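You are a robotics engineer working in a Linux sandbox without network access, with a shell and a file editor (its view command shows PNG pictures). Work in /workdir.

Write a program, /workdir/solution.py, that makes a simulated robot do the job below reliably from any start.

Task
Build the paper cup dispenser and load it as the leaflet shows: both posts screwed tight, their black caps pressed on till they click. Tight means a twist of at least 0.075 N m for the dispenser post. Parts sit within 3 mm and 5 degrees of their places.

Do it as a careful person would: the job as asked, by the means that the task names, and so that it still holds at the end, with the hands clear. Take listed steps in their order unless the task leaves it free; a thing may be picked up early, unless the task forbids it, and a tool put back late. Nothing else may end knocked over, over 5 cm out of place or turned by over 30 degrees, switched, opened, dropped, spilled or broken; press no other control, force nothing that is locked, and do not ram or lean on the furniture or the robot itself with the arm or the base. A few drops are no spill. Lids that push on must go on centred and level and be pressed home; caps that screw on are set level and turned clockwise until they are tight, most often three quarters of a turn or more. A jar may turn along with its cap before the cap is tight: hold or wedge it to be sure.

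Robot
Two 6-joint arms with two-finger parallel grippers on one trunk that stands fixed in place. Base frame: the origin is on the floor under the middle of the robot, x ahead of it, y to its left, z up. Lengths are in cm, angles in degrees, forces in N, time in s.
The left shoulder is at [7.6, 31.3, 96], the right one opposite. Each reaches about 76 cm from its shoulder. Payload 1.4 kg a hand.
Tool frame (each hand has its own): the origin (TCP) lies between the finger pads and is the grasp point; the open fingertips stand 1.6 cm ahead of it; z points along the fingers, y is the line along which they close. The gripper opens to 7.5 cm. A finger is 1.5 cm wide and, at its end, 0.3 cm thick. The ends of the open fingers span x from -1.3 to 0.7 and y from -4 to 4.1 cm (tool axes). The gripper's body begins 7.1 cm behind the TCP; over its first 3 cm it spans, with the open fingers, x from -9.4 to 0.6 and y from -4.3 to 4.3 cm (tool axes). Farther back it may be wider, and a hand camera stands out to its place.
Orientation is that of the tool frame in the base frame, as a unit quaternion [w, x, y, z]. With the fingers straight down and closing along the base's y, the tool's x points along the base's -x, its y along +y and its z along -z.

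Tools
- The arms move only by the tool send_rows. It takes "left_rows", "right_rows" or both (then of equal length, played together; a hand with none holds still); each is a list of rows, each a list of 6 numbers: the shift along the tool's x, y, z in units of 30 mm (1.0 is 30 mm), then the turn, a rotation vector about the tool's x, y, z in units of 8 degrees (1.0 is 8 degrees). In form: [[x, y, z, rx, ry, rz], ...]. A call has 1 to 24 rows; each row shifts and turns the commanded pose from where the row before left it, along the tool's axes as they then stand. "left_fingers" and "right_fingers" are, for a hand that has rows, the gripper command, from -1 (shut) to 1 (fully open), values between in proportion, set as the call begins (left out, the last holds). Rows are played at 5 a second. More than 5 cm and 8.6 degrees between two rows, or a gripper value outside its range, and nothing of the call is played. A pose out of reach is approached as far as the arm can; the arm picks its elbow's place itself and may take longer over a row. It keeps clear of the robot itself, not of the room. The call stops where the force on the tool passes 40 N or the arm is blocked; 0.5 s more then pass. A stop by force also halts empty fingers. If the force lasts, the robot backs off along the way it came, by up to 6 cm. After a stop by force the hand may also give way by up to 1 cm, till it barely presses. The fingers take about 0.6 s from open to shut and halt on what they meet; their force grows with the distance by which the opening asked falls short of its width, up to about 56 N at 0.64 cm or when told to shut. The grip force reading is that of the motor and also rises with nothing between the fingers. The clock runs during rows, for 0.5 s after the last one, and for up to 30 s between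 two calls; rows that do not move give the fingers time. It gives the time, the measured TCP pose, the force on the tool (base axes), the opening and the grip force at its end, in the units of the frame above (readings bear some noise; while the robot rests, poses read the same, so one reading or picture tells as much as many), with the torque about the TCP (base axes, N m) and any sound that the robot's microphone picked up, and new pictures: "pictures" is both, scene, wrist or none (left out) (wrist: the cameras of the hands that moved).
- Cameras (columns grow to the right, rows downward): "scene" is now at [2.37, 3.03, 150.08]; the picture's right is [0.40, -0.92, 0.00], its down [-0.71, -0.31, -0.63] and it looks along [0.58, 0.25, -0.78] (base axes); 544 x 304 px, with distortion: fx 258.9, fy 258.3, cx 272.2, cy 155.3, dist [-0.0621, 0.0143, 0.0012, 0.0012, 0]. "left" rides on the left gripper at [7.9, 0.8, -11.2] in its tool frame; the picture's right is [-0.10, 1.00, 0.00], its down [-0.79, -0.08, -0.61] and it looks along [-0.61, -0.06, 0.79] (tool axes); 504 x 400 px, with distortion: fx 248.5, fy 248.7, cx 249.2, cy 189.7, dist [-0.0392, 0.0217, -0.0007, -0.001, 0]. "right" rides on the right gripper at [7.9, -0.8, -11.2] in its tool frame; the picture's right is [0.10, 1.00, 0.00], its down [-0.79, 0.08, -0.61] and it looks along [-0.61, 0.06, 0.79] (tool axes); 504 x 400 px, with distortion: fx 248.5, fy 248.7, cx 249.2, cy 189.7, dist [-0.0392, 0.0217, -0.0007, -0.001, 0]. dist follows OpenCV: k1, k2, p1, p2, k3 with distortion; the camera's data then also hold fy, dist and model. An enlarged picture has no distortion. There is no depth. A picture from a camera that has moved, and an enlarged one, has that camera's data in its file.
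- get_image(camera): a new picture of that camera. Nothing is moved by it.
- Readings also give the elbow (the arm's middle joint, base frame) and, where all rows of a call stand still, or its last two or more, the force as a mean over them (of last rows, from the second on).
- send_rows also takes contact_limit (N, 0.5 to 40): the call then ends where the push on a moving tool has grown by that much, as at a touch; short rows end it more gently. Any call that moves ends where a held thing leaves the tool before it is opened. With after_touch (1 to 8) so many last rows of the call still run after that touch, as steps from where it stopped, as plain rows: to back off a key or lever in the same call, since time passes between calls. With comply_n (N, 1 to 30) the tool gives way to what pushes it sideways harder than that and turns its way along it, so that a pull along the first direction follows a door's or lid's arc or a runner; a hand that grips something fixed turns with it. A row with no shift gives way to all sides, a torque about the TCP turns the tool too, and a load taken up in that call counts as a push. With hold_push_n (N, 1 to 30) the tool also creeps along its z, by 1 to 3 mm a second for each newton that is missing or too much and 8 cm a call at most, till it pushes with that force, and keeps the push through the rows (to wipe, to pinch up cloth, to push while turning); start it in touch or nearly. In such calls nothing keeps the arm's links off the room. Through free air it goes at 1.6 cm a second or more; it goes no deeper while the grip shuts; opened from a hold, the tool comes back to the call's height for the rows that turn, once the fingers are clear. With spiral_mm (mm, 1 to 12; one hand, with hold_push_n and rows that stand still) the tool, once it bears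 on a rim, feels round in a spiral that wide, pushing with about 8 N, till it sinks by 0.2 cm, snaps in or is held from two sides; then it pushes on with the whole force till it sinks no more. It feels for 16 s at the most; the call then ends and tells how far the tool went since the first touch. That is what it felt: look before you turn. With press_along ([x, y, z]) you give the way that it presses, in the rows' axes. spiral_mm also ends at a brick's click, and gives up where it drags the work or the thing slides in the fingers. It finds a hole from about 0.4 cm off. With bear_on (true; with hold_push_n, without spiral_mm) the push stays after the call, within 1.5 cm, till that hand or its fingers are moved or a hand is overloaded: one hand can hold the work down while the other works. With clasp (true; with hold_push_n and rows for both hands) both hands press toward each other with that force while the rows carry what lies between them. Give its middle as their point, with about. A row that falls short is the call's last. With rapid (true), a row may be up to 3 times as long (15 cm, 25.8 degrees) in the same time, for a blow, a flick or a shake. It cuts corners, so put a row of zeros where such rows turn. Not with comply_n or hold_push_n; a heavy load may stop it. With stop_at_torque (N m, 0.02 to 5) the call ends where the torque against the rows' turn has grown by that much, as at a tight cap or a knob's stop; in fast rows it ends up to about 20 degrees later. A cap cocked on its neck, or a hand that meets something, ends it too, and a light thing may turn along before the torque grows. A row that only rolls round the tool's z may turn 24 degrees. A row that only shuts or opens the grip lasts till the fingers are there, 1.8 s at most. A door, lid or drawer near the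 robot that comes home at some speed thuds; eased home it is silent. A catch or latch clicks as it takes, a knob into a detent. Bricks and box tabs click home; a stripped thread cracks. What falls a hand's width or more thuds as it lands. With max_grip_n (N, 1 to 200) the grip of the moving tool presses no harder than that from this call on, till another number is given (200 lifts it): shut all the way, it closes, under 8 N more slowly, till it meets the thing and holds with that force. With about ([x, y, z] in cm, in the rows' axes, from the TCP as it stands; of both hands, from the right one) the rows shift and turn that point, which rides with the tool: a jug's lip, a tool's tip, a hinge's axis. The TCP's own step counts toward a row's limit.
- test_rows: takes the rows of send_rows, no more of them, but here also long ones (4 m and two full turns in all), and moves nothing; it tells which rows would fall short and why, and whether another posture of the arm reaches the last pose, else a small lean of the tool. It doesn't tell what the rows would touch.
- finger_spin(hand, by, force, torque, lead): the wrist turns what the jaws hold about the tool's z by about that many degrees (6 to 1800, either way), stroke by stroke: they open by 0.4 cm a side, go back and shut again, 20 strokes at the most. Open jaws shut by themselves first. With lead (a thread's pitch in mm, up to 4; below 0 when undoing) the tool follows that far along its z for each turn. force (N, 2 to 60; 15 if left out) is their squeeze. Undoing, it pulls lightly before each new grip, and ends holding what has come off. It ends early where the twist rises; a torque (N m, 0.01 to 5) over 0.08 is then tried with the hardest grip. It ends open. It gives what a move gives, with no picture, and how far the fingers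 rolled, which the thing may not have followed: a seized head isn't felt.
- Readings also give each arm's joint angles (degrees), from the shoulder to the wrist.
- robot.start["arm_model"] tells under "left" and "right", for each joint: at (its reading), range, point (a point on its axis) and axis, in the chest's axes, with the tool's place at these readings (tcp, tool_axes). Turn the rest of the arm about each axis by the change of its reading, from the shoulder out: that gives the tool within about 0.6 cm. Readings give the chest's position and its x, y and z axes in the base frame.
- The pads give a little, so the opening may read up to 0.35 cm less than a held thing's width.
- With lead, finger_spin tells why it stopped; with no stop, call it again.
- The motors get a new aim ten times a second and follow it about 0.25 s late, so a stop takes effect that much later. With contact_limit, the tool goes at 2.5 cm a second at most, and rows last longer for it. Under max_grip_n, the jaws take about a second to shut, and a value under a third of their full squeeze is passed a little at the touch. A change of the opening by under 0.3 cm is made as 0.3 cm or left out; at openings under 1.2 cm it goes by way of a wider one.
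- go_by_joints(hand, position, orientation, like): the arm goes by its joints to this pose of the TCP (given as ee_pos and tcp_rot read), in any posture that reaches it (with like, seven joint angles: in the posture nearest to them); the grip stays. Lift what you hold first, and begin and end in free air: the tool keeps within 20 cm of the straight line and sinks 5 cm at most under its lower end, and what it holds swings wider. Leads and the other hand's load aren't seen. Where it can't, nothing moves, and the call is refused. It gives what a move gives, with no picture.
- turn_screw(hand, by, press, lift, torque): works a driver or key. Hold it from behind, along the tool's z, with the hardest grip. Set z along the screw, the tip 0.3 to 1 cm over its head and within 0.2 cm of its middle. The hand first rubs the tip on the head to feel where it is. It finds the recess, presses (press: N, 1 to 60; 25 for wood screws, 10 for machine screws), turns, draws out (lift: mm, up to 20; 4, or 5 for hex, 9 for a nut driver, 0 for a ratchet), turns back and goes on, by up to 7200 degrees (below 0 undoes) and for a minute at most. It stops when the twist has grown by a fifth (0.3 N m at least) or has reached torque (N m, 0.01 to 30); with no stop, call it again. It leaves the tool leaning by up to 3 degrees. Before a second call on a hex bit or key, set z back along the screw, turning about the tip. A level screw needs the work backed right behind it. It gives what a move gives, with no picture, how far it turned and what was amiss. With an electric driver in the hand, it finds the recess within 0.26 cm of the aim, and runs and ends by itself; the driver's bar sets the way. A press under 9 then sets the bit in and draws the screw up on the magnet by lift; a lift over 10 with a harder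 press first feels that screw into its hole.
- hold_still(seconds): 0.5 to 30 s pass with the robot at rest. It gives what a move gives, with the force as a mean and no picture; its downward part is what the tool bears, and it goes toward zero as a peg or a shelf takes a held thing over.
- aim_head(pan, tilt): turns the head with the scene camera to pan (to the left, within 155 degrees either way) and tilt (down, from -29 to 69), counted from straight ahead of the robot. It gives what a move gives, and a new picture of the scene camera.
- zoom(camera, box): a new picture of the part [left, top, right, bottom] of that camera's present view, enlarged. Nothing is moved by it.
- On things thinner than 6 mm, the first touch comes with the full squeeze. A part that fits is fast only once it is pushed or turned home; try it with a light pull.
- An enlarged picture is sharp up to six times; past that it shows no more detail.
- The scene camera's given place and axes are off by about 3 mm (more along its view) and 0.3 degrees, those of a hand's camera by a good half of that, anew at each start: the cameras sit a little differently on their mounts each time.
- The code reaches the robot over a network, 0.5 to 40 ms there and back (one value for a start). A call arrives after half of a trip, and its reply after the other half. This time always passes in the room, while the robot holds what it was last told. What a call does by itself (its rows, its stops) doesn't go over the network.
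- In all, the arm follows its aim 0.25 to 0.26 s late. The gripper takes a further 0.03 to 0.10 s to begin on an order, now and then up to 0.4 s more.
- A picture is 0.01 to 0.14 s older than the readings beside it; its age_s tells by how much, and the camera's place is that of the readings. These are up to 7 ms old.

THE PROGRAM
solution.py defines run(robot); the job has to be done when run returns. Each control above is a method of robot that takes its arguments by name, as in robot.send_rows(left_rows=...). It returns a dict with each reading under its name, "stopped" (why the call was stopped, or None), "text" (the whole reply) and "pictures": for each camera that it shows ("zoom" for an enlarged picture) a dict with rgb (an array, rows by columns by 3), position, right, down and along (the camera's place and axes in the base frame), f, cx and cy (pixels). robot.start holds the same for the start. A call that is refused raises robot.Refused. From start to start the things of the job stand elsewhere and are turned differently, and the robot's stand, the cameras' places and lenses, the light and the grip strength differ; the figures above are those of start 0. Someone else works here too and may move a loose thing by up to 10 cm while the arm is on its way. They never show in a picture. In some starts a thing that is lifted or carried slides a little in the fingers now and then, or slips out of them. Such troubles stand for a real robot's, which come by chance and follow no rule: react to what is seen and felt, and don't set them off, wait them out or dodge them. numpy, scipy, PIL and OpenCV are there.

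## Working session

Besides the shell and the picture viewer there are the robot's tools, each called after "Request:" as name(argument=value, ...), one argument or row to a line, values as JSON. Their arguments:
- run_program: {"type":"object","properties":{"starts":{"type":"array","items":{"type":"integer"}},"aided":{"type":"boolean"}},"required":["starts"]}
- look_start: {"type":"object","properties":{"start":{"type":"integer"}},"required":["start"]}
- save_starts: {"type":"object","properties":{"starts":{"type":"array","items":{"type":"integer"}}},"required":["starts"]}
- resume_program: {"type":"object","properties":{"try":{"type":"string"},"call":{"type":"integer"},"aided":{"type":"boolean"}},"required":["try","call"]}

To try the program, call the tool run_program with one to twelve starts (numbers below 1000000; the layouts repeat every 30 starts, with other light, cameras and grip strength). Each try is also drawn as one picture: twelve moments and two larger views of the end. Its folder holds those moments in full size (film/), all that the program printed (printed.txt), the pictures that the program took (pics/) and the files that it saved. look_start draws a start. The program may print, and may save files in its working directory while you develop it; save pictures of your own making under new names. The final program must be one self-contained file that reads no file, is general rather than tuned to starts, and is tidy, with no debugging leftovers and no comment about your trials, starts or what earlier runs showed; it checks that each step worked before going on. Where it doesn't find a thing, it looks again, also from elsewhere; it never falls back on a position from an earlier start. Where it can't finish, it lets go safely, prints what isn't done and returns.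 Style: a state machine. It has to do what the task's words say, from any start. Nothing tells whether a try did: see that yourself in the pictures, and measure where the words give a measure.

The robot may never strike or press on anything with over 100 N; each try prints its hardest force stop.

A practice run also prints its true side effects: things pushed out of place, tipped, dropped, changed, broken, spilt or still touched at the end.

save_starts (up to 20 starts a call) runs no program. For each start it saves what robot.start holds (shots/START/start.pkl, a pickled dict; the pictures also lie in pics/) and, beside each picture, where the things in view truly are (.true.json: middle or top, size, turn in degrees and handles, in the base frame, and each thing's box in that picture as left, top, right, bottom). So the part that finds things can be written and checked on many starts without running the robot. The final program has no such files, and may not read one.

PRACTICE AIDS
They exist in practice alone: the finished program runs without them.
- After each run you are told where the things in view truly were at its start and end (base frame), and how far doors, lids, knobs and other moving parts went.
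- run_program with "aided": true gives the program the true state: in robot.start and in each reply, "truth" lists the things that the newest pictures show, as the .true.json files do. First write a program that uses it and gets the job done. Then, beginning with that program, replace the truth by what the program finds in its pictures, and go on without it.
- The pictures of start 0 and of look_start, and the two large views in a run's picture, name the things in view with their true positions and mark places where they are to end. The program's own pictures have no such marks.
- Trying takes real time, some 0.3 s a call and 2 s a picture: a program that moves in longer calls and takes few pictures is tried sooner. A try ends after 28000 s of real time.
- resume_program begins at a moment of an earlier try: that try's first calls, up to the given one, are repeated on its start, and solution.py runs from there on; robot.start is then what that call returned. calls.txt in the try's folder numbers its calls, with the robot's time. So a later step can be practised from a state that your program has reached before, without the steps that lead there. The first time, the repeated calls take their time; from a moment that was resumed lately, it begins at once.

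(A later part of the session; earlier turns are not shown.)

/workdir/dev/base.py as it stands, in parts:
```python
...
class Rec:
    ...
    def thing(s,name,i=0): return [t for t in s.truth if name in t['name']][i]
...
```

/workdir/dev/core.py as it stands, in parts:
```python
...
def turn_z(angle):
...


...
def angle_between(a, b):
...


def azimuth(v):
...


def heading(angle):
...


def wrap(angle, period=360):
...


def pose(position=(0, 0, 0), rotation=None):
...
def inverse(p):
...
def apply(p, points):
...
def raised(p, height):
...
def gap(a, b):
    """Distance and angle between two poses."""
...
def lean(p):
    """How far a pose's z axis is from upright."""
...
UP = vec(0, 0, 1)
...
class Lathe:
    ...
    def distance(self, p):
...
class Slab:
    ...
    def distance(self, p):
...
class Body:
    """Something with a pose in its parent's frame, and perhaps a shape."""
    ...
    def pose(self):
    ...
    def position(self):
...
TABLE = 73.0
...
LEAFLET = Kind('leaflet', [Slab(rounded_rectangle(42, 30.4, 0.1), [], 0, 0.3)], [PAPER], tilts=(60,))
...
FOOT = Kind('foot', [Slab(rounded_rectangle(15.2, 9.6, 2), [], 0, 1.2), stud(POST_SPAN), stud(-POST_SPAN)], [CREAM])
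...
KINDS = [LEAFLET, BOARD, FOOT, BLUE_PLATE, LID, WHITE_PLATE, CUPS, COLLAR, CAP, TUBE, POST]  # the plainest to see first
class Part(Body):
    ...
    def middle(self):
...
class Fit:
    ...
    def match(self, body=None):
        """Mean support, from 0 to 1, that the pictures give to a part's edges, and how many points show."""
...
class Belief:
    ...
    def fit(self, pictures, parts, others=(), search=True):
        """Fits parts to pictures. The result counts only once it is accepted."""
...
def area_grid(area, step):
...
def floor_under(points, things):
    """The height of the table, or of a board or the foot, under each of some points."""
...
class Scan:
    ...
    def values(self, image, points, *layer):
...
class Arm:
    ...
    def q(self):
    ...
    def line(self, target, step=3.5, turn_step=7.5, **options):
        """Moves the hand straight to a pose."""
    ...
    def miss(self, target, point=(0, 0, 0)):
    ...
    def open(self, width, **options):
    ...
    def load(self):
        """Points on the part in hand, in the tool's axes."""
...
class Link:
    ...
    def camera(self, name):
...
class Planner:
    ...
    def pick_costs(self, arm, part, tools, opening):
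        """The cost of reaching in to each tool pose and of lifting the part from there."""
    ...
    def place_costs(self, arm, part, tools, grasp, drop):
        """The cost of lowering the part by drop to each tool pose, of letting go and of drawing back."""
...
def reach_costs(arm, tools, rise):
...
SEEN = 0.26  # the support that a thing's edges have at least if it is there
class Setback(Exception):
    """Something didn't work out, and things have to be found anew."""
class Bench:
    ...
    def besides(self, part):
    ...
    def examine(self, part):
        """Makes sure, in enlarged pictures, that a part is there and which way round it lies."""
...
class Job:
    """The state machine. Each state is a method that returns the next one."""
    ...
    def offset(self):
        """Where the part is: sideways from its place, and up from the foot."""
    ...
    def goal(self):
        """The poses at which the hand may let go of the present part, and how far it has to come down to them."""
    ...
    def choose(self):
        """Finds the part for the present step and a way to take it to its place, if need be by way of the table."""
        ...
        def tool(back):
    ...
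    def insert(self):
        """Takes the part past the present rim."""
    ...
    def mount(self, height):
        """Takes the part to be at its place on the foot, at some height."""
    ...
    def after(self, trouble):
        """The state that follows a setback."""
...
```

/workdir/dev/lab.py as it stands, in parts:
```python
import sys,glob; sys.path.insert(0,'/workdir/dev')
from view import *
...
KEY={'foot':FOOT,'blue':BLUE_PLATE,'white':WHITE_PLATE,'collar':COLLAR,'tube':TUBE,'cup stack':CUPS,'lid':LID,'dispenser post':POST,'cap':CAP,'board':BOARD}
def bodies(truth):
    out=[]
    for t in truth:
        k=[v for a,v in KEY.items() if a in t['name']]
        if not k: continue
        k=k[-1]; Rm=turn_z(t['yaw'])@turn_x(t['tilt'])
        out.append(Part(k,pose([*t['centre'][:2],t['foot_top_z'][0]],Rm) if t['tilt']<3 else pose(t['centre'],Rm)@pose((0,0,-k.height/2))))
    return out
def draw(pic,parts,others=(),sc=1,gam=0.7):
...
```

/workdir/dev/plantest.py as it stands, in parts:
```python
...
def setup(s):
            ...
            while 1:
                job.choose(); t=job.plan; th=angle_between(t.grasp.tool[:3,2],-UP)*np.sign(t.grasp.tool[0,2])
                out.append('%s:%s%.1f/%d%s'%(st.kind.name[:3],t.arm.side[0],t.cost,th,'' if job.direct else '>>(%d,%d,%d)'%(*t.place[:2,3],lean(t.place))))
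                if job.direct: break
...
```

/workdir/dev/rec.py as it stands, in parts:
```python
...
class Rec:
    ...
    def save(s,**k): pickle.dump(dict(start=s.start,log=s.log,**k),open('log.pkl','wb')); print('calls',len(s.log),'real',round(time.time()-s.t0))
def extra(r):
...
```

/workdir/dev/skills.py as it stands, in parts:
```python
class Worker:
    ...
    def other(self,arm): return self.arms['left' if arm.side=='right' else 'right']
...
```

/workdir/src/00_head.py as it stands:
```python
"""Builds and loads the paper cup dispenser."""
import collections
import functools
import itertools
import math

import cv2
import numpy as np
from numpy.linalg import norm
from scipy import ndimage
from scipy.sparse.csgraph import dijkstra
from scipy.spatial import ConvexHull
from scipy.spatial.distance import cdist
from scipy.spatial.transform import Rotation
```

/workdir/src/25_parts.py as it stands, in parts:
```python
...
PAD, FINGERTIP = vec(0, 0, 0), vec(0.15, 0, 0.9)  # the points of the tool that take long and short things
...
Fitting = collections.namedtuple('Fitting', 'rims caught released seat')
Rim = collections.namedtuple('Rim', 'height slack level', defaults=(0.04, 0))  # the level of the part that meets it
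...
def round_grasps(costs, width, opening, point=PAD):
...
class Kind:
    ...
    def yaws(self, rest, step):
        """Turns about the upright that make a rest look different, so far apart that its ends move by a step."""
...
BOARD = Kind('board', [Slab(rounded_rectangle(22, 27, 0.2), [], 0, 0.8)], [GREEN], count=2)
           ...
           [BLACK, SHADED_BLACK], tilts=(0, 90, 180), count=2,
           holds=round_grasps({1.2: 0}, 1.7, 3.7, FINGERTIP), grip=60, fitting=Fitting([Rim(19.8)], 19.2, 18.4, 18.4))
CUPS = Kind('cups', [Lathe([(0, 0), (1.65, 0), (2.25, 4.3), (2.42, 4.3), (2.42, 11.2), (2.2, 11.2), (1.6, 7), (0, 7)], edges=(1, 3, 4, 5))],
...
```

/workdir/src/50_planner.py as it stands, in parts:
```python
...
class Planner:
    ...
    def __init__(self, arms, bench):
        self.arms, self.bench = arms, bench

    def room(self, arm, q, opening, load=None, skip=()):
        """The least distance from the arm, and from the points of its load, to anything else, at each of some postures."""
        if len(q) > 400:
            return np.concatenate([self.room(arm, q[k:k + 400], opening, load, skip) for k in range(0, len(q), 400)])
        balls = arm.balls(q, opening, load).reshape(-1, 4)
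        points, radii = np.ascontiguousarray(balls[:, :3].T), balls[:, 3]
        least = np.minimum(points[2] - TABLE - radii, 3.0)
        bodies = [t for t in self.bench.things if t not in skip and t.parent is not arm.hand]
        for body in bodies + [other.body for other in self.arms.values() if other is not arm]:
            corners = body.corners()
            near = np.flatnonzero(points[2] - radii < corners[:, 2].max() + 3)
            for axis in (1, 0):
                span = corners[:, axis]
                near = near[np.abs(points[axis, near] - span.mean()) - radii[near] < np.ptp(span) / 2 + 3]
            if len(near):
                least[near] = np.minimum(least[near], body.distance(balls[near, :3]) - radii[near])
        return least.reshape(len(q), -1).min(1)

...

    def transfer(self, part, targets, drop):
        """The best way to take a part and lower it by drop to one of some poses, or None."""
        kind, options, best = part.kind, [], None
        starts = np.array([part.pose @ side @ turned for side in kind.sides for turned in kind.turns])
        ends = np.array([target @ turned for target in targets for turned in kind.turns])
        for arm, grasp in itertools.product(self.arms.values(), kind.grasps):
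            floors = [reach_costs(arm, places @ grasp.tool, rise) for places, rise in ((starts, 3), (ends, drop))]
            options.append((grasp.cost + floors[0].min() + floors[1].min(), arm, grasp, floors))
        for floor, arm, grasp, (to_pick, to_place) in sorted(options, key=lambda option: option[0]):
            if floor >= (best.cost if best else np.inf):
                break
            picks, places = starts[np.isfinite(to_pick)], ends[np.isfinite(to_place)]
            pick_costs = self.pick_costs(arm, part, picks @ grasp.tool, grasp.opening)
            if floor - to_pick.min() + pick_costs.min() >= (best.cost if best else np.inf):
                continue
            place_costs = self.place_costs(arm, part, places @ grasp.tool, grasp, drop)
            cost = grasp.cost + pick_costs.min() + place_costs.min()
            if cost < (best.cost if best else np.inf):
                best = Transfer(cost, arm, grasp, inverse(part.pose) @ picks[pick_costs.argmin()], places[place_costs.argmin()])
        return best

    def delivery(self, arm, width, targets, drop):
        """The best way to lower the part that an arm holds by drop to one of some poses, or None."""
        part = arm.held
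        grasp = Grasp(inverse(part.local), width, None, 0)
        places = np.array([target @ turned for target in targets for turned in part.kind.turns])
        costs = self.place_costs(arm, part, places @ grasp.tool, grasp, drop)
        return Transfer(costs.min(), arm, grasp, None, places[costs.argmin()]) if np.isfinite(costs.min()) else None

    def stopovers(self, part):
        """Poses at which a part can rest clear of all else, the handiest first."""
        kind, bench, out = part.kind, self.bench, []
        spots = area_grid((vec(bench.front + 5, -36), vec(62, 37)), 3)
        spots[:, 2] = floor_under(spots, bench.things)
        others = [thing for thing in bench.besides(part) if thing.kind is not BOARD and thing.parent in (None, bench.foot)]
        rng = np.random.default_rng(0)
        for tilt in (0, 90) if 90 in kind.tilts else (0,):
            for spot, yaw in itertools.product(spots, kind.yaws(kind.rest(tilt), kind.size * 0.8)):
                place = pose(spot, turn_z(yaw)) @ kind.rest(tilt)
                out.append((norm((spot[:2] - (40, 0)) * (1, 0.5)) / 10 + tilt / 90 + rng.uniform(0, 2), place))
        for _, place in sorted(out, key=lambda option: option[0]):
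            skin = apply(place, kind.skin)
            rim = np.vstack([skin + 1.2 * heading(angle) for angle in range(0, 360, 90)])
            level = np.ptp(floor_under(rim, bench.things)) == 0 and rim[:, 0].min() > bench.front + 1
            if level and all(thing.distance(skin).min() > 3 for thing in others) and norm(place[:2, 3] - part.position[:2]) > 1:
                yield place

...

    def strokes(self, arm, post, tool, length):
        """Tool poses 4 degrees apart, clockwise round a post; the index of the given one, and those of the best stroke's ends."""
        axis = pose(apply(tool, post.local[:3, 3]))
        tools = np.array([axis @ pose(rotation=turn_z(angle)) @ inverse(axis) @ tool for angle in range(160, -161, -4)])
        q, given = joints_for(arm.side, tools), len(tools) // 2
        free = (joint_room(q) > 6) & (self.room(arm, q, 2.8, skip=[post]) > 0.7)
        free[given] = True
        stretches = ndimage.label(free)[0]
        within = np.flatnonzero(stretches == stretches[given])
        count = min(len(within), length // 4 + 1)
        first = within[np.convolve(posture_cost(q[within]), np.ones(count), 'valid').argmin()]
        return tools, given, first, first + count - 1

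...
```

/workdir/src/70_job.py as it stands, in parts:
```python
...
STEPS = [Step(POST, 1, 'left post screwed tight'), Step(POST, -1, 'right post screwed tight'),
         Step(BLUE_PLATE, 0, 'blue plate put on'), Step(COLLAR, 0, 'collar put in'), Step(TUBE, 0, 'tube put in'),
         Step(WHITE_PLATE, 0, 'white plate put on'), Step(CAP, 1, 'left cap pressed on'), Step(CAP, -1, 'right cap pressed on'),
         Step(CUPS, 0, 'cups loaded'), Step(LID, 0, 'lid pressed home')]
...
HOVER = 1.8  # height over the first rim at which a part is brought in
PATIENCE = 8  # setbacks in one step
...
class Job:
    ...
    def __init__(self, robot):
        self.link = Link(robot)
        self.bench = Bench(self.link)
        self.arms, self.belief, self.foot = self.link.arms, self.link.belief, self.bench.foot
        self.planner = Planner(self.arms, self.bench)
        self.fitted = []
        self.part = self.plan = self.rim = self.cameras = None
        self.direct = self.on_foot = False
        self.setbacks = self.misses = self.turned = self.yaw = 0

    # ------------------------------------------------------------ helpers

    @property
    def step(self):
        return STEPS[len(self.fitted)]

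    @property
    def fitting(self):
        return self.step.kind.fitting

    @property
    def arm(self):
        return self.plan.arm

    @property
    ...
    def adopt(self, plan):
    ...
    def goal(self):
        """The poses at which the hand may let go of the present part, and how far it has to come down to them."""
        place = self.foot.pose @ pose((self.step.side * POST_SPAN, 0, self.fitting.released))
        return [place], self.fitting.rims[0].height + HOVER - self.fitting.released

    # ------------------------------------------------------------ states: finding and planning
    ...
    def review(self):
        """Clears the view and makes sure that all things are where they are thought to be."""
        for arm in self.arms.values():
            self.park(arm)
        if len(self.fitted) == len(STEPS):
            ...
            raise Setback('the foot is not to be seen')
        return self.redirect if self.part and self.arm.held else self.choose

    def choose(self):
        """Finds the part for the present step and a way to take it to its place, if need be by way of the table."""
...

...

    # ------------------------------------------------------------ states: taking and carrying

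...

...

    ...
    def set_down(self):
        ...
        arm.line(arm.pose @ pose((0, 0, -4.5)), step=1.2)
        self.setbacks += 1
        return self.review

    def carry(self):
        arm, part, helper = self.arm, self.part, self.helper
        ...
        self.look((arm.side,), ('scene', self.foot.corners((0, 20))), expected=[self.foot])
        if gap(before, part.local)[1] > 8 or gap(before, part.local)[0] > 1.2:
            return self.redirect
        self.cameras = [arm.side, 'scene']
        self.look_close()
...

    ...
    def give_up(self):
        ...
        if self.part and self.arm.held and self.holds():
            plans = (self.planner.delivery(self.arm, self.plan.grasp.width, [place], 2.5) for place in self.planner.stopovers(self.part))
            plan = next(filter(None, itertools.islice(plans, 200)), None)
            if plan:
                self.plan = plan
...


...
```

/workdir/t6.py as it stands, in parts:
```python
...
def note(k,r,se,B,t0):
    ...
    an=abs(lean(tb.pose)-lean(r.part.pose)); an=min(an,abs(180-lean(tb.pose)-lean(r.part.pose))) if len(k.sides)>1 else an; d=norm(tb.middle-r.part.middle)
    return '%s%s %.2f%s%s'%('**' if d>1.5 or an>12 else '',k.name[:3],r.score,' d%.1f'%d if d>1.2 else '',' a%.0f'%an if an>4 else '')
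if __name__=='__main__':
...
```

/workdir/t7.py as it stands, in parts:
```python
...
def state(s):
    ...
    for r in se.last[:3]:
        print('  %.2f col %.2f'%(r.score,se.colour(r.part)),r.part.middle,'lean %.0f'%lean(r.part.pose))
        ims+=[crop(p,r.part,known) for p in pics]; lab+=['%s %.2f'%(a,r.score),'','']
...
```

```bash
cd /workdir && cat > dev/t10.py <<'EOF'
from plantest import *
for s in map(int,sys.argv[1:]):
    job=setup(s); P=job.planner
    print('== layout',s,'foot',job.foot.position,'front',job.bench.front)
    for part in job.bench.parts:
        if part.located and part.kind in (CAP,CUPS) and lean(part.pose)>30:
            print(part.name,part.middle,'axis',part.pose[:3,2],'floor',floor_under(part.middle[None],job.bench.things))
            print('  near',[(t.name,round(float(t.distance(apply(part.pose,part.kind.skin)).min()),1)) for t in job.bench.besides(part) if t.distance(apply(part.pose,part.kind.skin)).min()<8])
            for arm in job.arms.values():
                ok=[]
                for g in part.kind.grasps:
                    starts=np.array([part.pose@t for t in part.kind.turns]); tools=starts@g.tool
                    r=reach_costs(arm,tools,3); al=np.isfinite(r)
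                    if al.any():
                        c=P.pick_costs(arm,part,tools[al],g.opening)
                        if np.isfinite(c.min()):
                            T=tools[al][c.argmin()]
                            ok.append('%d@%.1f:%.1f'%(angle_between(g.tool[:3,2],-UP)*np.sign(g.tool[0,2]),g.tool[2,3],c.min()))
                print('  ',arm.side,' '.join(ok))
EOF
OMP_NUM_THREADS=1 python dev/t10.py 2 9 16 18 29 24 6 8 10 3 11
```

```text
== layout 2 foot [52.7 13.2 73. ] front 27.799999999999997
cap [48.  23.9 73.8] axis [-0.1   0.99  0.05] floor [73.]
  near [('board', 0.6), ('foot', 2.6), ('collar', 4.2)]
   left -91@1.0:1.4 84@1.4:1.7
   right 
== layout 9 foot [47.6 13.1 73. ] front 22.799999999999997
cap [32.9 33.  73.8] axis [-0.99  0.16  0.  ] floor [73.]
  near [('board', 0.8)]
   left 
   right 
== layout 16 foot [51.   6.7 73. ] front 26.192658405537195
cap [37.2 34.3 73.8] axis [-1.   -0.05  0.  ] floor [73.]
  near [('board', 1.6), ('blue plate', 5.2)]
   left 
   right 
== layout 18 foot [46.9 -5.7 73. ] front 22.299999999999997
cap [33.4 26.2 73.8] axis [-1.    0.03  0.  ] floor [73.]
  near [('board', 0.4), ('blue plate', 3.4)]
   left 
   right 
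== layout 29 foot [50.5 12.2 73. ] front 22.799999999999997
cups [66.9 -9.1 76.5] axis [ 0.64 -0.69  0.34] floor [73.]
  near [('board', 0.7), ('post', 7.7)]
   left 
   right 70@8.6:2.5
cap [33.1 -0.1 73.8] axis [-1.    0.03  0.  ] floor [73.]
  near [('board', 0.7)]
   left 
   right 
== layout 24 foot [46.8 13.  73. ] front 21.24280576214087
cups [56.3 12.4 75.4] axis [0.67 0.74 0.  ] floor [73.]
  near [('board', 6.5), ('foot', 0.2)]
   left -98@7.0:0.8 -91@7.0:1.7 -84@7.0:3.0 91@7.0:1.4 -98@8.6:1.1 -91@8.6:2.5 91@8.6:2.0 -98@10.0:1.5 -91@10.0:2.8
   right 
== layout 6 foot [41. 11. 73.] front 17.799999999999997
cap [29.4 34.5 73.8] axis [-1.    0.05  0.05] floor [73.]
  near [('board', 0.0), ('blue plate', 6.2), ('collar', 6.7)]
   left -91@1.0:1.2
   right 
== layout 8 foot [52.8  2.  73. ] front 27.700000000000003
cap [38.  17.  73.8] axis [-0.99  0.14  0.05] floor [73.]
  near [('board', 0.6)]
   left -91@1.0:1.2
   right 56@1.8:1.9 63@1.7:2.1
cap [ 38.2 -18.6  73.8] axis [-1.    0.07  0.05] floor [73.]
  near [('board', 0.6)]
   left 
   right -91@1.0:1.2
== layout 10 foot [43.5  4.4 73. ] front 16.2100796445786
cap [ 39.7 -10.6  73.8] axis [-0.03 -1.    0.05] floor [73.]
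  near [('board', 0.6), ('foot', 6.8), ('lid', 4.8)]
   left 
   right -91@1.0:1.3
== layout 3 foot [50.2 -2.1 73. ] front 22.7243293715147
cap [39.9 -9.9 73.8] axis [-0.1   0.99  0.05] floor [73.]
  near [('board', 1.6), ('foot', 5.4), ('lid', 7.9)]
   left 
   right -91@1.0:1.9 56@1.8:1.7 63@1.7:1.3 84@1.4:1.3
== layout 11 foot [48.3 11.1 73. ] front 22.265564110306997
cap [34.5 -0.8 73.8] axis [-0.31  0.95  0.05] floor [73.]
  near [('board', 2.3)]
   left -91@1.0:1.2
   right -91@1.0:2.4 63@1.7:1.4 84@1.4:1.3
```

```bash
cd /workdir && python - <<'EOF'
import re
p='src/25_parts.py'; s=open(p).read()
s=s.replace("""           holds=round_grasps({1.2: 0}, 1.7, 3.7, FINGERTIP), grip=60, fitting=Fitting([Rim(19.8)], 19.2, 18.4, 18.4))""",
"""           holds=round_grasps({1.2: 0}, 1.7, 3.7, FINGERTIP) + round_grasps({1.0: 0.5}, 1.7, 3.7, FINGERTIP + 0.3 * UP), grip=60,
           fitting=Fitting([Rim(19.8)], 19.2, 18.4, 18.4))""")
open(p,'w').write(s)
p='src/50_planner.py'; s=open(p).read()
a=s.index("    def stopovers"); b=s.index("    def strokes")
s=s[:a]+'''    def stopovers(self, part, tilt):
        """Poses at which a part can rest at some tilt, clear of all else, the handiest first."""
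        kind, bench, rest = part.kind, self.bench, part.kind.rest(tilt)
        spots = area_grid((vec(bench.front + 5, -36), vec(62, 37)), 3)
        spots[:, 2] = floor_under(spots, bench.things)
        others = [thing for thing in bench.besides(part) if thing.kind is not BOARD and thing.parent in (None, bench.foot)]
        places = [pose(spot, turn_z(yaw)) @ rest for spot in spots for yaw in kind.yaws(rest, 0.7 * kind.size)]
        rng = np.random.default_rng(0)
        for place in sorted(places, key=lambda place: norm((place[:2, 3] - (40, 0)) * (1, 0.5)) + rng.uniform(0, 20)):
            skin = apply(place, kind.skin)
            rim = np.vstack([skin + 1.2 * heading(angle) for angle in range(0, 360, 90)])
            level = np.ptp(floor_under(rim, bench.things)) == 0 and rim[:, 0].min() > bench.front + 1
            if level and all(thing.distance(skin).min() > 3 for thing in others) and norm(place[:2, 3] - part.position[:2]) > 1:
                yield place

    def relay(self, part, targets, drop, first_leg):
        """The best first leg of a way to one of some poses by way of the table, or None."""
        options, start, parent = [], part.pose, part.parent
        for tilt in {0, 90} & set(part.kind.tilts):
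            found = []
            for place in itertools.islice(self.stopovers(part, tilt), 20 if tilt == 0 and part.kind.round else 80):
                first = first_leg([raised(place, 0.05)], 2.5)
                if first:
                    part.put(place)
                    second = self.transfer(part, targets, drop)
                    part.put(start, parent)
                    found += [(first.cost + second.cost + tilt / 90, first)] if second else []
                if len(found) == 4:
                    break
            options += found
        return min(options, key=lambda option: option[0])[1] if options else None

'''+s[b:]
open(p,'w').write(s)
EOF
(OMP_NUM_THREADS=1 timeout 550 python dev/plantest.py 2 9 16 > /tmp/a.txt 2>&1 &) ; OMP_NUM_THREADS=1 timeout 550 python dev/plantest.py 24 18 29; sleep 5; cat /tmp/a.txt
```

```text
24 [47. 13.] pos:l0.1/27 pos:r0.1/27 blu:l1.0/14 col:l0.7/6 tub:l0.1/14 whi:r1.5/42 cap:l0.7/14 cap:l1.0/14 **no way to take the cups to its place lid:l0.4/14 15s
18 [47. -6.] pos:l0.1/27 pos:r0.1/27 blu:l1.2/34 col:r1.0/42 tub:l2.1/-56 whi:r0.9/21 cap:l4.0/-63 cap:r0.8/14 cup:r0.3/49 lid:r0.4/21 2s
29 [50. 12.] pos:l0.1/27 pos:r0.2/34 blu:l1.2/27 col:l1.0/14 tub:l0.1/27 whi:l1.5/27 cap:l0.8/14 cap:l3.6/-42 cup:r1.1/84 lid:l0.4/21 1s
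2 [53. 13.] pos:l0.2/34 pos:r0.2/42 blu:l1.4/34 col:l1.1/-42 tub:l0.5/49 whi:l2.9/56 cap:l2.6/77 cap:l1.2/27 cup:r0.5/63 lid:l0.6/34 2s
9 [48. 13.] pos:l0.1/27 pos:r0.1/27 blu:l2.0/0 col:l0.8/6 tub:l0.3/42 whi:r0.9/34 cap:l4.0/-63 cap:l0.8/14 cup:r0.4/56 lid:l0.5/27 2s
16 [51.  7.] pos:l0.2/34 pos:r0.1/27 blu:l1.0/27 col:l1.0/-42 tub:l0.9/63 whi:r3.1/56 cap:l3.4/-56 cap:r1.3/34 cup:r0.3/49 lid:l0.7/42 2s
```

```bash
cd /workdir && cat > dev/t10.py <<'EOF'
from plantest import *
job=setup(24); P=job.planner
for st in STEPS[:8]:
    job.choose(); job.mount(st.kind.fitting.seat); job.fitted.append(job.part)
part=job.bench.of(CUPS)[0]; print(part.pose)
for arm in job.arms.values():
    ok=[];ok2=[]
    for g in part.kind.grasps:
        starts=np.array([part.pose@t for t in part.kind.turns]); tools=starts@g.tool
        r=reach_costs(arm,tools,3); al=np.isfinite(r); lab='%d@%.1f'%(angle_between(g.tool[:3,2],-UP)*np.sign(g.tool[0,2]),g.tool[2,3])
        if al.any():
            c=P.pick_costs(arm,part,tools[al],g.opening)
            if np.isfinite(c.min()): ok.append(lab+':%.1f'%c.min())
        tg,drop=job.goal(); ends=np.array([tg[0]@t for t in part.kind.turns])
        c=P.place_costs(arm,part,ends@g.tool,g,drop)
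        if np.isfinite(c.min()): ok2.append(lab+':%.1f'%c.min())
    print(arm.side,'pick',ok); print(' place',ok2)
for tilt in(0,90):
  for place in itertools.islice(P.stopovers(part,tilt),15):
    f=P.transfer(part,[raised(place,.05)],2.5); T=part.pose; part.put(place); s=P.transfer(part,*job.goal()); part.put(T); print(place[:3,3],place[:3,2],f and f.cost,s and s.cost)
EOF
OMP_NUM_THREADS=1 python dev/t10.py; python dev/view.py 2>/dev/null; ls shots/24/pics
```

```text
[[-0.74 -0.    0.67 52.55]
 [ 0.67 -0.    0.74  8.24]
 [ 0.    1.    0.   75.4 ]
 [ 0.    0.    0.    1.  ]]
left pick []
 place ['-49@7.0:1.9', '-42@7.0:1.7', '-34@7.0:2.0', '70@7.0:0.8', '77@7.0:0.5', '84@7.0:0.4', '91@7.0:1.4', '-77@8.6:1.9', '-70@8.6:1.5', '-63@8.6:1.3', '-56@8.6:1.2', '-49@8.6:1.0', '-42@8.6:0.9', '-34@8.6:0.9', '-27@8.6:1.1', '-21@8.6:1.8', '21@8.6:0.0', '27@8.6:0.0', '34@8.6:0.0', '42@8.6:0.0', '49@8.6:0.0', '56@8.6:0.0', '63@8.6:0.0', '70@8.6:0.0', '77@8.6:0.0', '84@8.6:0.3', '91@8.6:0.6', '-77@10.0:1.8', '-70@10.0:1.5', '-63@10.0:1.3', '-56@10.0:1.2', '-49@10.0:1.0', '-42@10.0:0.9', '-34@10.0:1.0', '-27@10.0:1.6', '-21@10.0:1.8', '21@10.0:0.5', '27@10.0:0.0', '34@10.0:0.0', '42@10.0:0.0', '49@10.0:0.0', '56@10.0:0.0', '63@10.0:0.0', '70@10.0:0.0', '77@10.0:0.0', '84@10.0:0.2', '91@10.0:0.5']
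right pick []
 place ['70@7.0:0.9', '77@7.0:0.5', '84@7.0:0.5', '91@7.0:0.6', '98@7.0:1.1', '49@8.6:0.0', '56@8.6:0.0', '63@8.6:0.0', '70@8.6:0.0', '77@8.6:0.0', '84@8.6:0.0', '91@8.6:0.0', '98@8.6:0.5', '49@10.0:0.3', '56@10.0:0.0', '63@10.0:0.0', '70@10.0:0.0', '77@10.0:0.0', '84@10.0:0.0', '91@10.0:0.0', '98@10.0:0.2']
[35.24  3.   73.  ] [0. 0. 1.] None 0.09932424909989146
[32.24  0.   73.  ] [0. 0. 1.] None 0.09856609720656075
[38.24  3.   73.  ] [0. 0. 1.] None 0.09839089948889894
[35.24 15.   73.  ] [0. 0. 1.] None 0.0994961656767494
[32.24  9.   73.  ] [0. 0. 1.] None 0.09863080516824413
[ 50.24 -15.    73.8 ] [0. 0. 1.] None 0.22431776309268733
[29.24  3.   73.  ] [0. 0. 1.] None 0.0984595872247564
[29.24 12.   73.  ] [0. 0. 1.] None 0.0991170733159392
[41.24 30.   73.8 ] [0. 0. 1.] None 0.09839049135556226
[32.24  6.   73.  ] [0. 0. 1.] None 0.09917968021360277
[26.24 -9.   73.  ] [0. 0. 1.] None 0.09919802353651308
[53.24 -9.   73.8 ] [0. 0. 1.] None 0.22067180194327565
[29.24  9.   73.  ] [0. 0. 1.] None 0.09900558431514442
[ 50.24 -12.    73.8 ] [0. 0. 1.] None 0.22289474734552
[ 26.24 -12.    73.  ] [0. 0. 1.] None 0.10057795554592666
[36.2   6.96 75.42] [-0.71 -0.71  0.  ] None 0.7941480343992371
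[35.24  0.4  75.42] [0. 1. 0.] None 1.293763841418694
[35.24 11.6  75.42] [ 0. -1.  0.] None 0.8392345618328866
[32.24  3.4  75.42] [0. 1. 0.] None 1.2089522025925783
[33.2   5.04 75.42] [-0.71  0.71  0.  ] None 1.0422474810885731
[36.2   8.04 75.42] [-0.71  0.71  0.  ] None 1.6929727121927565
[36.2  12.96 75.42] [-0.71 -0.71  0.  ] None 0.8310179961794131
[35.24  6.4  75.42] [0. 1. 0.] None 1.1428347587335723
[36.2   3.96 75.42] [-0.71 -0.71  0.  ] None 0.7795152737994433
[37.84 12.   75.42] [-1.  0.  0.] None 1.2628356174076338
[35.24 14.6  75.42] [ 0. -1.  0.] None 0.7298541012255867
[33.2  -0.96 75.42] [-0.71  0.71  0.  ] None 0.8008428964663912
[35.24  3.4  75.42] [0. 1. 0.] None 1.1986423401059287
[ 44.64 -15.    76.22] [ 1. -0.  0.] None 1.5850970847573407
[28.28  8.04 75.42] [0.71 0.71 0.  ] None 2.0639108492185163
000_left.json
000_left.png
000_left.true.json
000_right.json
000_right.png
000_right.true.json
000_scene.json
000_scene.png
000_scene.true.json
```

View /workdir/shots/24/pics/000_scene.png

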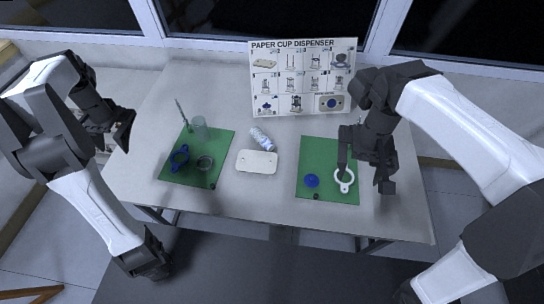

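```bash
cd /workdir && df -h . | tail -1 && du -sh runs && free -g | head -2 && python - <<'EOF'
p='src/50_planner.py'; s=open(p).read()
s=s.replace("""        self.arms, self.bench = arms, bench

    def room""","""        self.arms, self.bench, self.imagined = arms, bench, []

    @contextlib.contextmanager
    def imagining(self, bodies):
        \"\"\"Plans as if some more bodies were there.\"\"\"
        self.imagined = bodies
        yield
        self.imagined = []

    def room""")
s=s.replace("for body in bodies + [other.body","for body in bodies + self.imagined + [other.body")
s=s.replace("""    def transfer(self, part, targets, drop):
        \"\"\"The best way to take a part and lower it by drop to one of some poses, or None.\"\"\"""","""    def can_pick(self, part):
        starts = np.array([part.pose @ side @ turned for side in part.kind.sides for turned in part.kind.turns])
        return any(self.pick_costs(arm, part, starts @ grasp.tool, grasp.opening).min() < 3
                   for grasp in sorted(part.kind.grasps, key=lambda grasp: grasp.cost) for arm in self.arms.values())

    def transfer(self, part, target, drop):
        \"\"\"The best way to take a part and lower it by drop to a pose, or None.\"\"\"""")
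s=s.replace("ends = np.array([target @ turned for target in targets for turned in kind.turns])","ends = target @ np.array(kind.turns)")
s=s.replace("""    def delivery(self, arm, width, targets, drop):
        \"\"\"The best way to lower the part that an arm holds by drop to one of some poses, or None.\"\"\"""","""    def delivery(self, arm, width, target, drop):
        \"\"\"The best way to lower the part that an arm holds by drop to a pose, or None.\"\"\"""")
s=s.replace("places = np.array([target @ turned for target in targets for turned in part.kind.turns])","places = target @ np.array(part.kind.turns)")
s=s.replace("""    def relay(self, part, targets, drop, first_leg):
        \"\"\"The best first leg of a way to one of some poses by way of the table, or None.\"\"\"""","""    def relay(self, part, target, drop, first_leg, built_by_then):
        \"\"\"The best first leg of a way to a pose by way of the table, or None.\"\"\"""")
s=s.replace("first_leg([raised(place, 0.05)], 2.5)","first_leg(raised(place, 0.05), 2.5)")
s=s.replace("""                    second = self.transfer(part, targets, drop)
""","""                    with self.imagining(built_by_then):
                        second = self.transfer(part, target, drop)
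""")
open(p,'w').write(s)
p='src/00_head.py'; s=open(p).read(); s=s.replace("import collections\n","import collections\nimport contextlib\n"); open(p,'w').write(s)

p='src/70_job.py'; s=open(p).read()
s=s.replace("""        self.part = self.plan = self.rim = self.cameras = None
""","""        self.step, self.part, self.plan, self.rim, self.cameras = STEPS[0], None, None, None, None
""")
s=s.replace("""    @property
    def step(self):
        return STEPS[len(self.fitted)]

""","""    @property
    def due(self):
        return STEPS[len(self.fitted)]

""")
s=s.replace("""        \"\"\"The poses at which the hand may let go of the present part, and how far it has to come down to them.\"\"\"
        place = self.foot.pose @ pose((self.step.side * POST_SPAN, 0, self.fitting.released))
        return [place], self.fitting.rims[0].height + HOVER - self.fitting.released
""","""        \"\"\"The pose at which the hand may let go of the present part, and how far it has to come down to it.\"\"\"
        place = self.foot.pose @ pose((self.step.side * POST_SPAN, 0, self.fitting.released))
        return place, self.fitting.rims[0].height + HOVER - self.fitting.released

    def built_by_then(self):
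        \"\"\"Stand-ins for the parts that are yet to be fitted before the present one.\"\"\"
        steps = STEPS[len(self.fitted):STEPS.index(self.step)]
        return [Body(kind.name, pose((side * POST_SPAN, 0, kind.fitting.seat)), kind.shape, self.foot) for kind, side, _ in steps]

    def spares(self):
        \"\"\"The parts that would do for the present step: one that is on the foot already, else those on the table.\"\"\"
        parts = [part for part in self.bench.of(self.step.kind) if part.located and part not in self.fitted]
        parts = [part for part in parts if part.parent is self.foot] or parts
        return sorted(parts, key=lambda part: -self.step.side * part.position[1])

    def plan_for(self, part, first_leg, direct):
        \"\"\"Plans a part's way to its place, or its first leg by way of the table, and tells whether there is one.\"\"\"
        plan = first_leg(*self.goal()) if direct else self.planner.relay(part, *self.goal(), first_leg, self.built_by_then())
        if plan:
            self.part, self.direct = part, direct
            self.adopt(plan)
        return plan is not None
""")
a=s.index("    def choose(self):"); b=s.index("    # ------------------------------------------------------------ states: taking")
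s=s[:a]+'''    def look_ahead(self):
        """Moves a part out from where the growing dispenser would keep the hands from it."""
        for self.step in STEPS[len(self.fitted) + 1:]:
            for part in self.spares():
                with self.planner.imagining(self.built_by_then()):
                    cut_off = norm(part.middle - self.foot.position) < 20 and not self.planner.can_pick(part)
                if cut_off and self.setbacks < 3:
                    self.bench.examine(part)
                    if part.located and self.plan_for(part, functools.partial(self.planner.transfer, part), False):
                        return self.pick
        return self.choose

    def choose(self):
        """Finds the part for the step that is due and a way to take it to its place, if need be by way of the table."""
        self.step = self.due
        for part in self.spares():
            if part.parent is None:
                self.bench.examine(part)
        for direct, part in itertools.product((True, False), self.spares()):
            if self.plan_for(part, functools.partial(self.planner.transfer, part), direct):
                return self.pick
        raise Setback(('no way to take the %s to its place' if self.spares() else 'the %s is not to be seen') % self.step.kind.name)

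    def redirect(self):
        """Plans anew for the part in hand, as it now sits in the fingers."""
        first_leg = functools.partial(self.planner.delivery, self.arm, self.plan.grasp.width)
        if self.step is self.due and self.plan_for(self.part, first_leg, True):
            return self.carry
        if self.plan_for(self.part, first_leg, False):
            return self.set_down
        raise Setback('no way to put the %s down' % self.part.name)

'''+s[b:]
s=s.replace("        return self.redirect if self.part and self.arm.held else self.choose\n","        return self.redirect if self.part and self.arm.held else self.look_ahead\n")
s=s.replace("""        self.setbacks += 1
        return self.review

    def carry""","""        self.setbacks += 1
        return self.review if self.setbacks <= PATIENCE else self.give_up

    def carry""")
s=s.replace("""        if gap(before, part.local)[1] > 8 or gap(before, part.local)[0] > 1.2:
            return self.redirect
""","""        if gap(before, part.local)[1] > 8 or gap(before, part.local)[0] > 1.2:
            raise Setback('the %s has slid in the fingers' % part.name)
""")
s=s.replace("""            plans = (self.planner.delivery(self.arm, self.plan.grasp.width, [place], 2.5) for place in self.planner.stopovers(self.part))
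            plan = next(filter(None, itertools.islice(plans, 200)), None)
""","""            places = [place for tilt in self.part.kind.tilts for place in itertools.islice(self.planner.stopovers(self.part, tilt), 100)]
            plan = next(filter(None, (self.planner.delivery(self.arm, self.plan.grasp.width, place, 2.5) for place in places)), None)
""")
open(p,'w').write(s)
p='dev/plantest.py'; s=open(p).read()
s=s.replace("job.choose(); t=job.plan;","nxt=job.look_ahead(); nxt==job.choose and job.choose(); t=job.plan;").replace("(st.kind.name[:3],","(job.part.name[:3],")
open(p,'w').write(s)
EOF
(OMP_NUM_THREADS=1 timeout 550 python dev/plantest.py $(seq 0 14) > /tmp/a.txt 2>&1 &) ; OMP_NUM_THREADS=1 timeout 550 python dev/plantest.py $(seq 15 29); sleep 15; cat /tmp/a.txt
```

```text
/dev/vda        252G  6.8G   75G   9% /
5.1G	runs
               total        used        free      shared  buff/cache   available
Mem:               3           0           3           0           0           3
15 [52.  3.] pos:l0.2/34 pos:r0.2/34 blu:l1.5/42 col:l1.1/-42 tub:l0.6/56 whi:r1.4/42 cap:l1.2/27 cap:r1.3/27 cup:r0.4/56 lid:r0.7/42 3s
16 [51.  7.] pos:l0.2/34 pos:r0.1/27 blu:l1.0/27 col:l1.0/-42 tub:l0.9/63 whi:r3.1/56 cap:l3.4/-56 cap:r1.3/34 cup:r0.3/49 lid:l0.7/42 3s
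17 [42.  3.] pos:l0.1/27 pos:r0.1/27 blu:l0.5/6 col:l0.7/6 tub:l0.1/27 whi:r1.1/27 cap:l1.0/14 cap:r1.0/14 cup:r0.2/34 lid:r0.4/21 4s
18 [47. -6.] pos:l0.1/27 pos:r0.1/27 blu:l1.2/34 col:r1.0/42 tub:l2.1/-56 whi:r0.9/21 cap:l4.0/-63 cap:r0.8/14 cup:r0.3/49 lid:r0.4/21 3s
19 [54.  3.] pos:l0.1/27 pos:r0.2/34 blu:l1.5/42 col:l1.0/-42 tub:l0.6/49 whi:r1.8/0>>(40,3,0) whi:l2.9/42 cap:l1.2/27 **the cap is not to be seen cup:r0.4/56 lid:r0.7/42 4s
20 [50. 12.] pos:l0.1/27 pos:r0.1/27 blu:l2.2/27 col:l1.1/-14 tub:l0.3/34 whi:r0.8/34 cap:l1.0/21 cap:l1.0/21 cup:l0.3/49 lid:l0.5/27 2s
21 [45.  8.] pos:l0.1/27 pos:r0.1/27 blu:l0.7/14 col:l0.7/6 tub:l0.0/14 whi:r1.4/34 cap:l0.8/14 cap:l1.0/21 cup:r0.2/42 lid:l0.4/21 2s
22 [50.  2.] pos:l0.1/27 pos:r0.1/27 blu:l2.0/-27 col:l1.1/-42 tub:l0.1/27 whi:r0.9/27 cap:l1.6/27 cap:r1.2/27 cup:r0.3/49 lid:r0.6/34 2s
23 [42.  4.] pos:l0.1/27 pos:r0.1/27 blu:l1.1/21 col:l0.8/6 tub:l0.1/14 whi:r0.6/14 cap:r3.9/-34 cap:r0.8/14 cup:r0.2/34 lid:r0.5/27 2s
24 [47. 13.] cup:l3.0/-98>>(36,6,90) pos:l0.1/27 pos:r0.1/27 blu:l1.0/14 col:l0.7/6 tub:l0.1/14 whi:r1.5/42 cap:l0.7/14 cap:l1.0/14 cup:l0.8/56 lid:l0.4/14 7s
25 [42. -1.] pos:l0.1/27 pos:r0.1/27 blu:l0.5/14 col:l0.7/6 tub:l0.1/27 whi:r1.5/-14 cap:l0.9/14 cap:r0.8/14 cup:r0.1/27 lid:r0.4/21 2s
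26 [44. 15.] pos:l0.1/27 pos:r0.1/27 blu:l0.7/6 col:l0.7/0 tub:l0.2/34 whi:l1.0/14 cap:l0.7/6 cap:l1.0/14 cup:l0.2/34 lid:l0.3/14 2s
27 [51. -6.] pos:l0.2/34 pos:r0.2/34 blu:l1.2/42 col:l1.0/-42 tub:l0.6/56 whi:r2.6/49 cap:l1.3/34 cap:r1.0/21 cup:r0.2/42 lid:r0.5/27 2s
28 [52.  4.] pos:l0.2/34 pos:r0.2/34 blu:l1.9/-27 **the collar is not to be seen tub:l0.1/27 whi:r1.2/42 cap:l1.2/27 cap:l1.3/34 cup:r0.3/49 lid:l0.6/34 2s
29 [50. 12.] pos:l0.1/27 pos:r0.2/34 blu:l1.2/27 col:l1.0/14 tub:l0.1/27 whi:l1.5/27 cap:l0.8/14 cap:l3.6/-42 cup:r1.1/84 lid:l0.4/21 1s
0 [55. 16.] pos:l0.2/42 pos:r0.3/49 blu:l2.0/-27 col:l1.1/-42 tub:l0.5/56 whi:l4.8/56 cap:l1.0/21 cap:l1.2/27 cup:r0.7/70 lid:l0.5/27 5s
1 [50.  6.] pos:l0.1/27 pos:r0.1/27 blu:l2.0/-27 col:r1.1/49 tub:l0.1/21 whi:r0.9/34 cap:l1.0/21 cap:r1.2/27 cup:r0.3/49 lid:l0.5/27 2s
2 [53. 13.] pos:l0.2/34 pos:r0.2/42 blu:l1.4/34 col:l1.1/-42 tub:l0.5/49 whi:l2.9/56 cap:l2.6/77 cap:l1.2/27 cup:r0.5/63 lid:l0.6/34 5s
3 [50. -2.] pos:l0.1/27 pos:r0.1/27 blu:l1.1/34 col:l1.0/-42 tub:l0.5/49 whi:r2.3/42 cap:l1.2/27 cap:r2.2/63 cup:r0.2/42 lid:r0.5/27 6s
4 [50.  8.] pos:l0.1/27 pos:r0.1/27 blu:l1.9/-27 col:l1.1/-42 tub:l1.1/-42 whi:r1.7/34 cap:l1.0/21 cap:l1.2/27 cup:l0.2/42 lid:l0.6/34 3s
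5 [44.  3.] pos:l0.1/27 pos:r0.1/27 blu:l1.2/27 col:l0.8/6 tub:l0.1/27 whi:r0.7/21 cap:l0.8/14 cap:r1.0/21 cup:l1.3/56 lid:r0.5/27 2s
6 [41. 11.] pos:l0.1/27 pos:r0.1/27 blu:l0.7/6 col:l0.7/0 tub:l0.1/14 whi:r0.9/27 cap:l4.2/-63 cap:l1.0/14 cup:r0.2/42 lid:l0.3/14 2s
7 [48.  6.] pos:l0.1/27 pos:r0.1/27 blu:l2.1/-27 col:l1.2/-49 tub:l0.3/49 whi:r0.8/27 cap:l1.0/21 cap:l1.0/21 cup:l0.3/42 lid:r0.6/34 2s
8 [53.  2.] pos:l0.2/34 pos:r0.2/34 blu:l0.8/27 col:l1.0/-42 tub:l1.8/-42 whi:r1.4/0>>(38,-6,0) whi:l2.4/27 cap:r2.8/56 cap:r3.5/-49 cup:r0.3/49 lid:r0.7/42 5s
9 [48. 13.] pos:l0.1/27 pos:r0.1/27 blu:l2.0/0 col:l0.8/6 tub:l0.3/42 whi:r0.9/34 cap:l4.0/-63 cap:l0.8/14 cup:r0.4/56 lid:l0.5/27 2s
10 [44.  4.] pos:l0.1/27 pos:r0.1/27 blu:l0.4/6 col:l0.7/6 tub:l0.2/42 whi:r1.4/0>>(33,-3,0) whi:l1.9/14 cap:l0.8/14 cap:r3.6/77 cup:r0.2/34 lid:r0.5/27 7s
11 [48. 11.] pos:l0.1/27 pos:r0.2/34 blu:l0.8/14 col:l0.7/6 tub:l1.2/-42 whi:l2.1/42 cap:l0.7/14 cap:r2.2/70 cup:l0.2/42 lid:l0.5/27 2s
12 [52.  7.] pos:l0.1/27 pos:r0.2/34 blu:l2.0/-27 col:l1.2/-49 tub:l0.3/49 whi:r1.1/42 cap:l1.2/27 cap:l1.2/27 cup:r0.4/56 lid:l0.7/42 2s
13 [50.  3.] pos:l0.1/27 pos:r0.1/27 blu:l0.8/21 col:l1.0/-42 tub:l0.2/34 whi:r4.9/56 cap:l1.0/21 cap:r1.2/27 cup:r0.4/56 lid:l0.6/34 2s
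14 [54.  4.] pos:l0.1/27 pos:r0.2/34 blu:l1.0/34 col:l1.0/-42 tub:l0.4/49 whi:r1.8/0>>(38,3,0) whi:l2.4/34 cap:l1.2/27 cap:l1.3/42 cup:r0.4/56 lid:r0.7/42 5s
```

```bash
cd /workdir && cat > dev/devjob.py <<'EOF'
import sys; sys.path.insert(0,'/workdir/dev')
from lab import *
import lab,traceback
JOB=[None]; OUT=[None]
def now(): j=JOB[0]; return j.base+len(j.link.robot.log)
def say(*a,loud=False):
    j=JOB[0]; line=' '.join(map(str,('[%d %.0fs]'%(now(),j.link.robot.last.get('time_s',0)),*a)))
    OUT[0].write(line+'\n'); OUT[0].flush()
    if loud: print(line[:200],flush=True)
def truth(part):
    R=JOB[0].link.robot
    if not R.truth: return ''
    ts=[t for t in R.truth if [v for a,v in KEY.items() if a in t['name']][-1:]==[part.kind]]
    if not ts: return 'unseen'
    mid=part.middle if part.kind is not FOOT else part.position
    t=min(ts,key=lambda t:norm(t['centre']-mid)); return 'true-est %s tilt %s z0 %.1f'%(t['centre']-mid,t['tilt'],t['foot_top_z'][0]-TABLE)
def where(j):
    p=j.part
    if p is None or p.parent is None: return []
    return ['off',j.offset(),'lean %.1f yaw %.1f'%(lean(p.pose),0 if p.kind.round else wrap(azimuth((inverse(j.foot.pose)@p.pose)[:3,0]),180))]
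def shoot(pictures,things,tag=''):
    j=JOB[0]
    for k,p in enumerate(pictures): cv2.imwrite('shot%04d_%d_%s%s.jpg'%(now(),k,j.state,tag),draw(p,things)[...,::-1],[1,90])
    j.link.robot.log[-1]['fit']=[(p.camera.pose.copy(),[(t.name,t.pose.copy()) for t in things],{s:(a.pose.copy(),a.opening) for s,a in j.arms.items()}) for p in pictures]
def wrap_(cls,name):
    def deco(g):
        f=getattr(cls,name); setattr(cls,name,lambda *a,**k:g(f,*a,**k))
    return deco
def install():
    @wrap_(Bench,'correct')
    def _(f,b,pictures,expected=()):
        j=JOB[0]; p=j.part if j.part and j.part.located else b.foot; before=p.pose.copy(); foot=b.foot.pose.copy()
        try: fit=f(b,pictures,expected)
        except Setback: shoot(pictures,b.things,'_bad'); raise
        say('  look',[q.camera.name[0]+'%.0f'%(q.f/255) for q in pictures],'all %.2f'%fit.match()[0],p.name,'%.2f/%d'%fit.match(p),'moved',p.position-before[:3,3],'%.1f'%gap(before,p.pose)[1],*where(j),truth(p),*(['FOOT',b.foot.position-foot[:3,3]] if gap(foot,b.foot.pose)[0]>0.05 else []))
        shoot(pictures,b.things); return fit
    @wrap_(Bench,'best_of')
    def _(f,b,pictures,part,starts,spread):
        r=f(b,pictures,part,starts,spread); say('  best_of',part.name,'%.2f'%r,'from first %.2f %.1f'%gap(starts[0],part.pose),truth(part))
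        if r<SEEN: shoot(pictures,b.besides(part)+[part],'_low')
        return r
    @wrap_(Search,'find')
    def _(f,s,kind):
        r=f(s,kind); say('  find',kind.name,'%.2f'%r.score,*([r.part.middle,'lean %.0f'%lean(r.part.pose),truth(r.part)] if r.part else [])); return r
    @wrap_(Bench,'check')
    def _(f,b):
        ts=b.things; r=f(b); say('  check',*['%s %.2f%s'%(t.name,t.score,'' if t.located else ' LOST') for t in ts if t.parent is None and t.kind is not LEAFLET],loud=any(not t.located for t in ts)); return r
    for n in('settle','feed','wiggle','press'):
        @wrap_(Arm,n)
        def _(f,arm,*a,n=n,**k):
            r=f(arm,*a,**k); say('  ',n,r if not isinstance(r,dict) else a[1],*where(JOB[0]),'miss %s'%arm.miss(a[0],a[1] if len(a)>1 else (0,0,0)) if n in('settle','feed') else '','lag',arm.aim-arm.q-arm.bias); return r
    @wrap_(Arm,'command')
    def _(f,arm,*a,**k):
        r=f(arm,*a,**k); x=[l for l in extra(r) if 'stops so far' not in l]
        if x: say('   !',x,loud='torque' not in str(x) and 'snap' not in str(x))
        return r
class P(pickle.Pickler):
    def reducer_override(s,o):
        if isinstance(o,Kind): return getkind,(o.name,)
        if isinstance(o,Step): return getstep,(STEPS.index(o),)
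        if isinstance(o,Rim): return getrim,[(k.name,i) for k in KINDS if k.fitting for i,r in enumerate(k.fitting.rims) if r is o][0]
        if isinstance(o,(Lathe,Slab)) and id(o) in SOLIDS: return getsolid,SOLIDS[id(o)]
        return NotImplemented
SOLIDS={id(s):(k.name,i) for k in KINDS for i,s in enumerate(k.shape)}
def getkind(n): return [k for k in KINDS if k.name==n][0]
def getsolid(n,i): return getkind(n).shape[i]
def getstep(i): return STEPS[i]
def getrim(n,i): return getkind(n).fitting.rims[i]
def drive(robot,resume=None,until=None,hook=None):
    R=Rec(robot); OUT[0]=open('trace.txt','w')
    if resume:
        job=pickle.load(open(sorted(glob.glob('/workdir/runs/%s*/ck_%04d_*.pkl'%resume))[0],'rb')); job.link.robot=R; job.base=resume[1]; state=getattr(job,job.state)
        for t in job.bench.parts: t.shape=t.kind.shape
    else: job=Job(R); job.base=0; state=job.start
    JOB[0]=job; install()
    try:
        if hook: state=hook(job) or state
        while state:
            job.state=state.__name__; n=now(); job.link.robot=None
            if job.state not in('choose','look_ahead') and not glob.glob('ck_%04d_*'%n): P(open('ck_%04d_%s.pkl'%(n,job.state),'wb')).dump(job)
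            job.link.robot=R
            if until and until(job): break
            g=job.plan and job.plan.grasp
            say(job.state.upper(),*([job.part.name,job.arm.side,'w %.1f'%g.width,'at',g.tool[:3,3],'tilt %.0f cost %.1f'%(angle_between(g.tool[:3,2],-UP)*np.sign(g.tool[0,2]),job.plan.cost),'' if job.direct else 'RELAY'] if job.state in('pick','carry') else ['opening',job.arm.opening] if job.state=='lift' else ['turned %.0f'%job.turned] if job.state=='release' else []))
            try: state=state()
            except (Setback,robot.Refused) as e: say('SETBACK in',job.state,job.step.kind.name,e); print('[%d] %s:'%(now(),job.state),end=' '); state=job.after(e)
        say('END fitted',len(job.fitted),loud=True)
    except Exception: traceback.print_exc(file=sys.stdout)
    finally: R.save()
EOF
cat > dev/exp.py <<'EOF'
from devjob import *
def go(robot): drive(robot,until=lambda j:j.setbacks>3)
EOF
cat solution.py; python -c "
import sys; sys.path.insert(0,'dev'); import exp"; ls runs | tail -5; ls runs/022_start62 | head; du -sh runs/* | sort -h | tail -3
```

```text
import sys; sys.path.insert(0,'/workdir/dev')
from exp import go
def run(robot): go(robot)
022_start70
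022_start71
022_start78
022_start84
022_start89
calls.txt
film
film.png
pics
printed.txt
solution.py
survey.pkl
641M	runs/018_start42
1.3G	runs/018_start13
1.3G	runs/018_start47
```

```bash
cd /workdir && ls runs/018_start42/pics | head -8; ls runs/018_start42/pics | wc -l; du -sh runs/018_start42/* | sort -h | tail -4; head -5 runs/018_start42/calls.txt; grep -c zoom runs/018_start42/calls.txt; python -c "
import cv2,glob; print(cv2.imread(sorted(glob.glob('runs/018_start42/pics/*zoom*.png'))[3]).shape)"; ls runs
```

```text
000_left.json
000_left.png
000_right.json
000_right.png
000_scene.json
000_scene.png
003_scene.json
003_scene.png
204
13M	runs/018_start42/ck_96_inspect.pkl
13M	runs/018_start42/ck_98_choose.pkl
25M	runs/018_start42/pics
59M	runs/018_start42/log.pkl
1 1.5 s send_rows
2 3.5 s send_rows
3 3.5 s get_image
4 3.5 s zoom
5 5.9 s send_rows
92
(396, 504, 3)
003_start0
004_start13
005_start13
006_start13
007_start13
008_start13
009_start13
010_start13
011_start13
012_start13
013_start13
014_start13
015_start13
016_start13
017_start30
017_start31
017_start32
017_start33
017_start34
017_start35
017_start36
017_start37
017_start38
017_start39
017_start40
017_start41
018_start13
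018_start42
018_start47
018_start50
019_start47
020_start47
021_start72
021_start75
022_start62
022_start63
022_start64
022_start65
022_start66
022_start68
022_start69
022_start70
022_start71
022_start78
022_start84
022_start89
```

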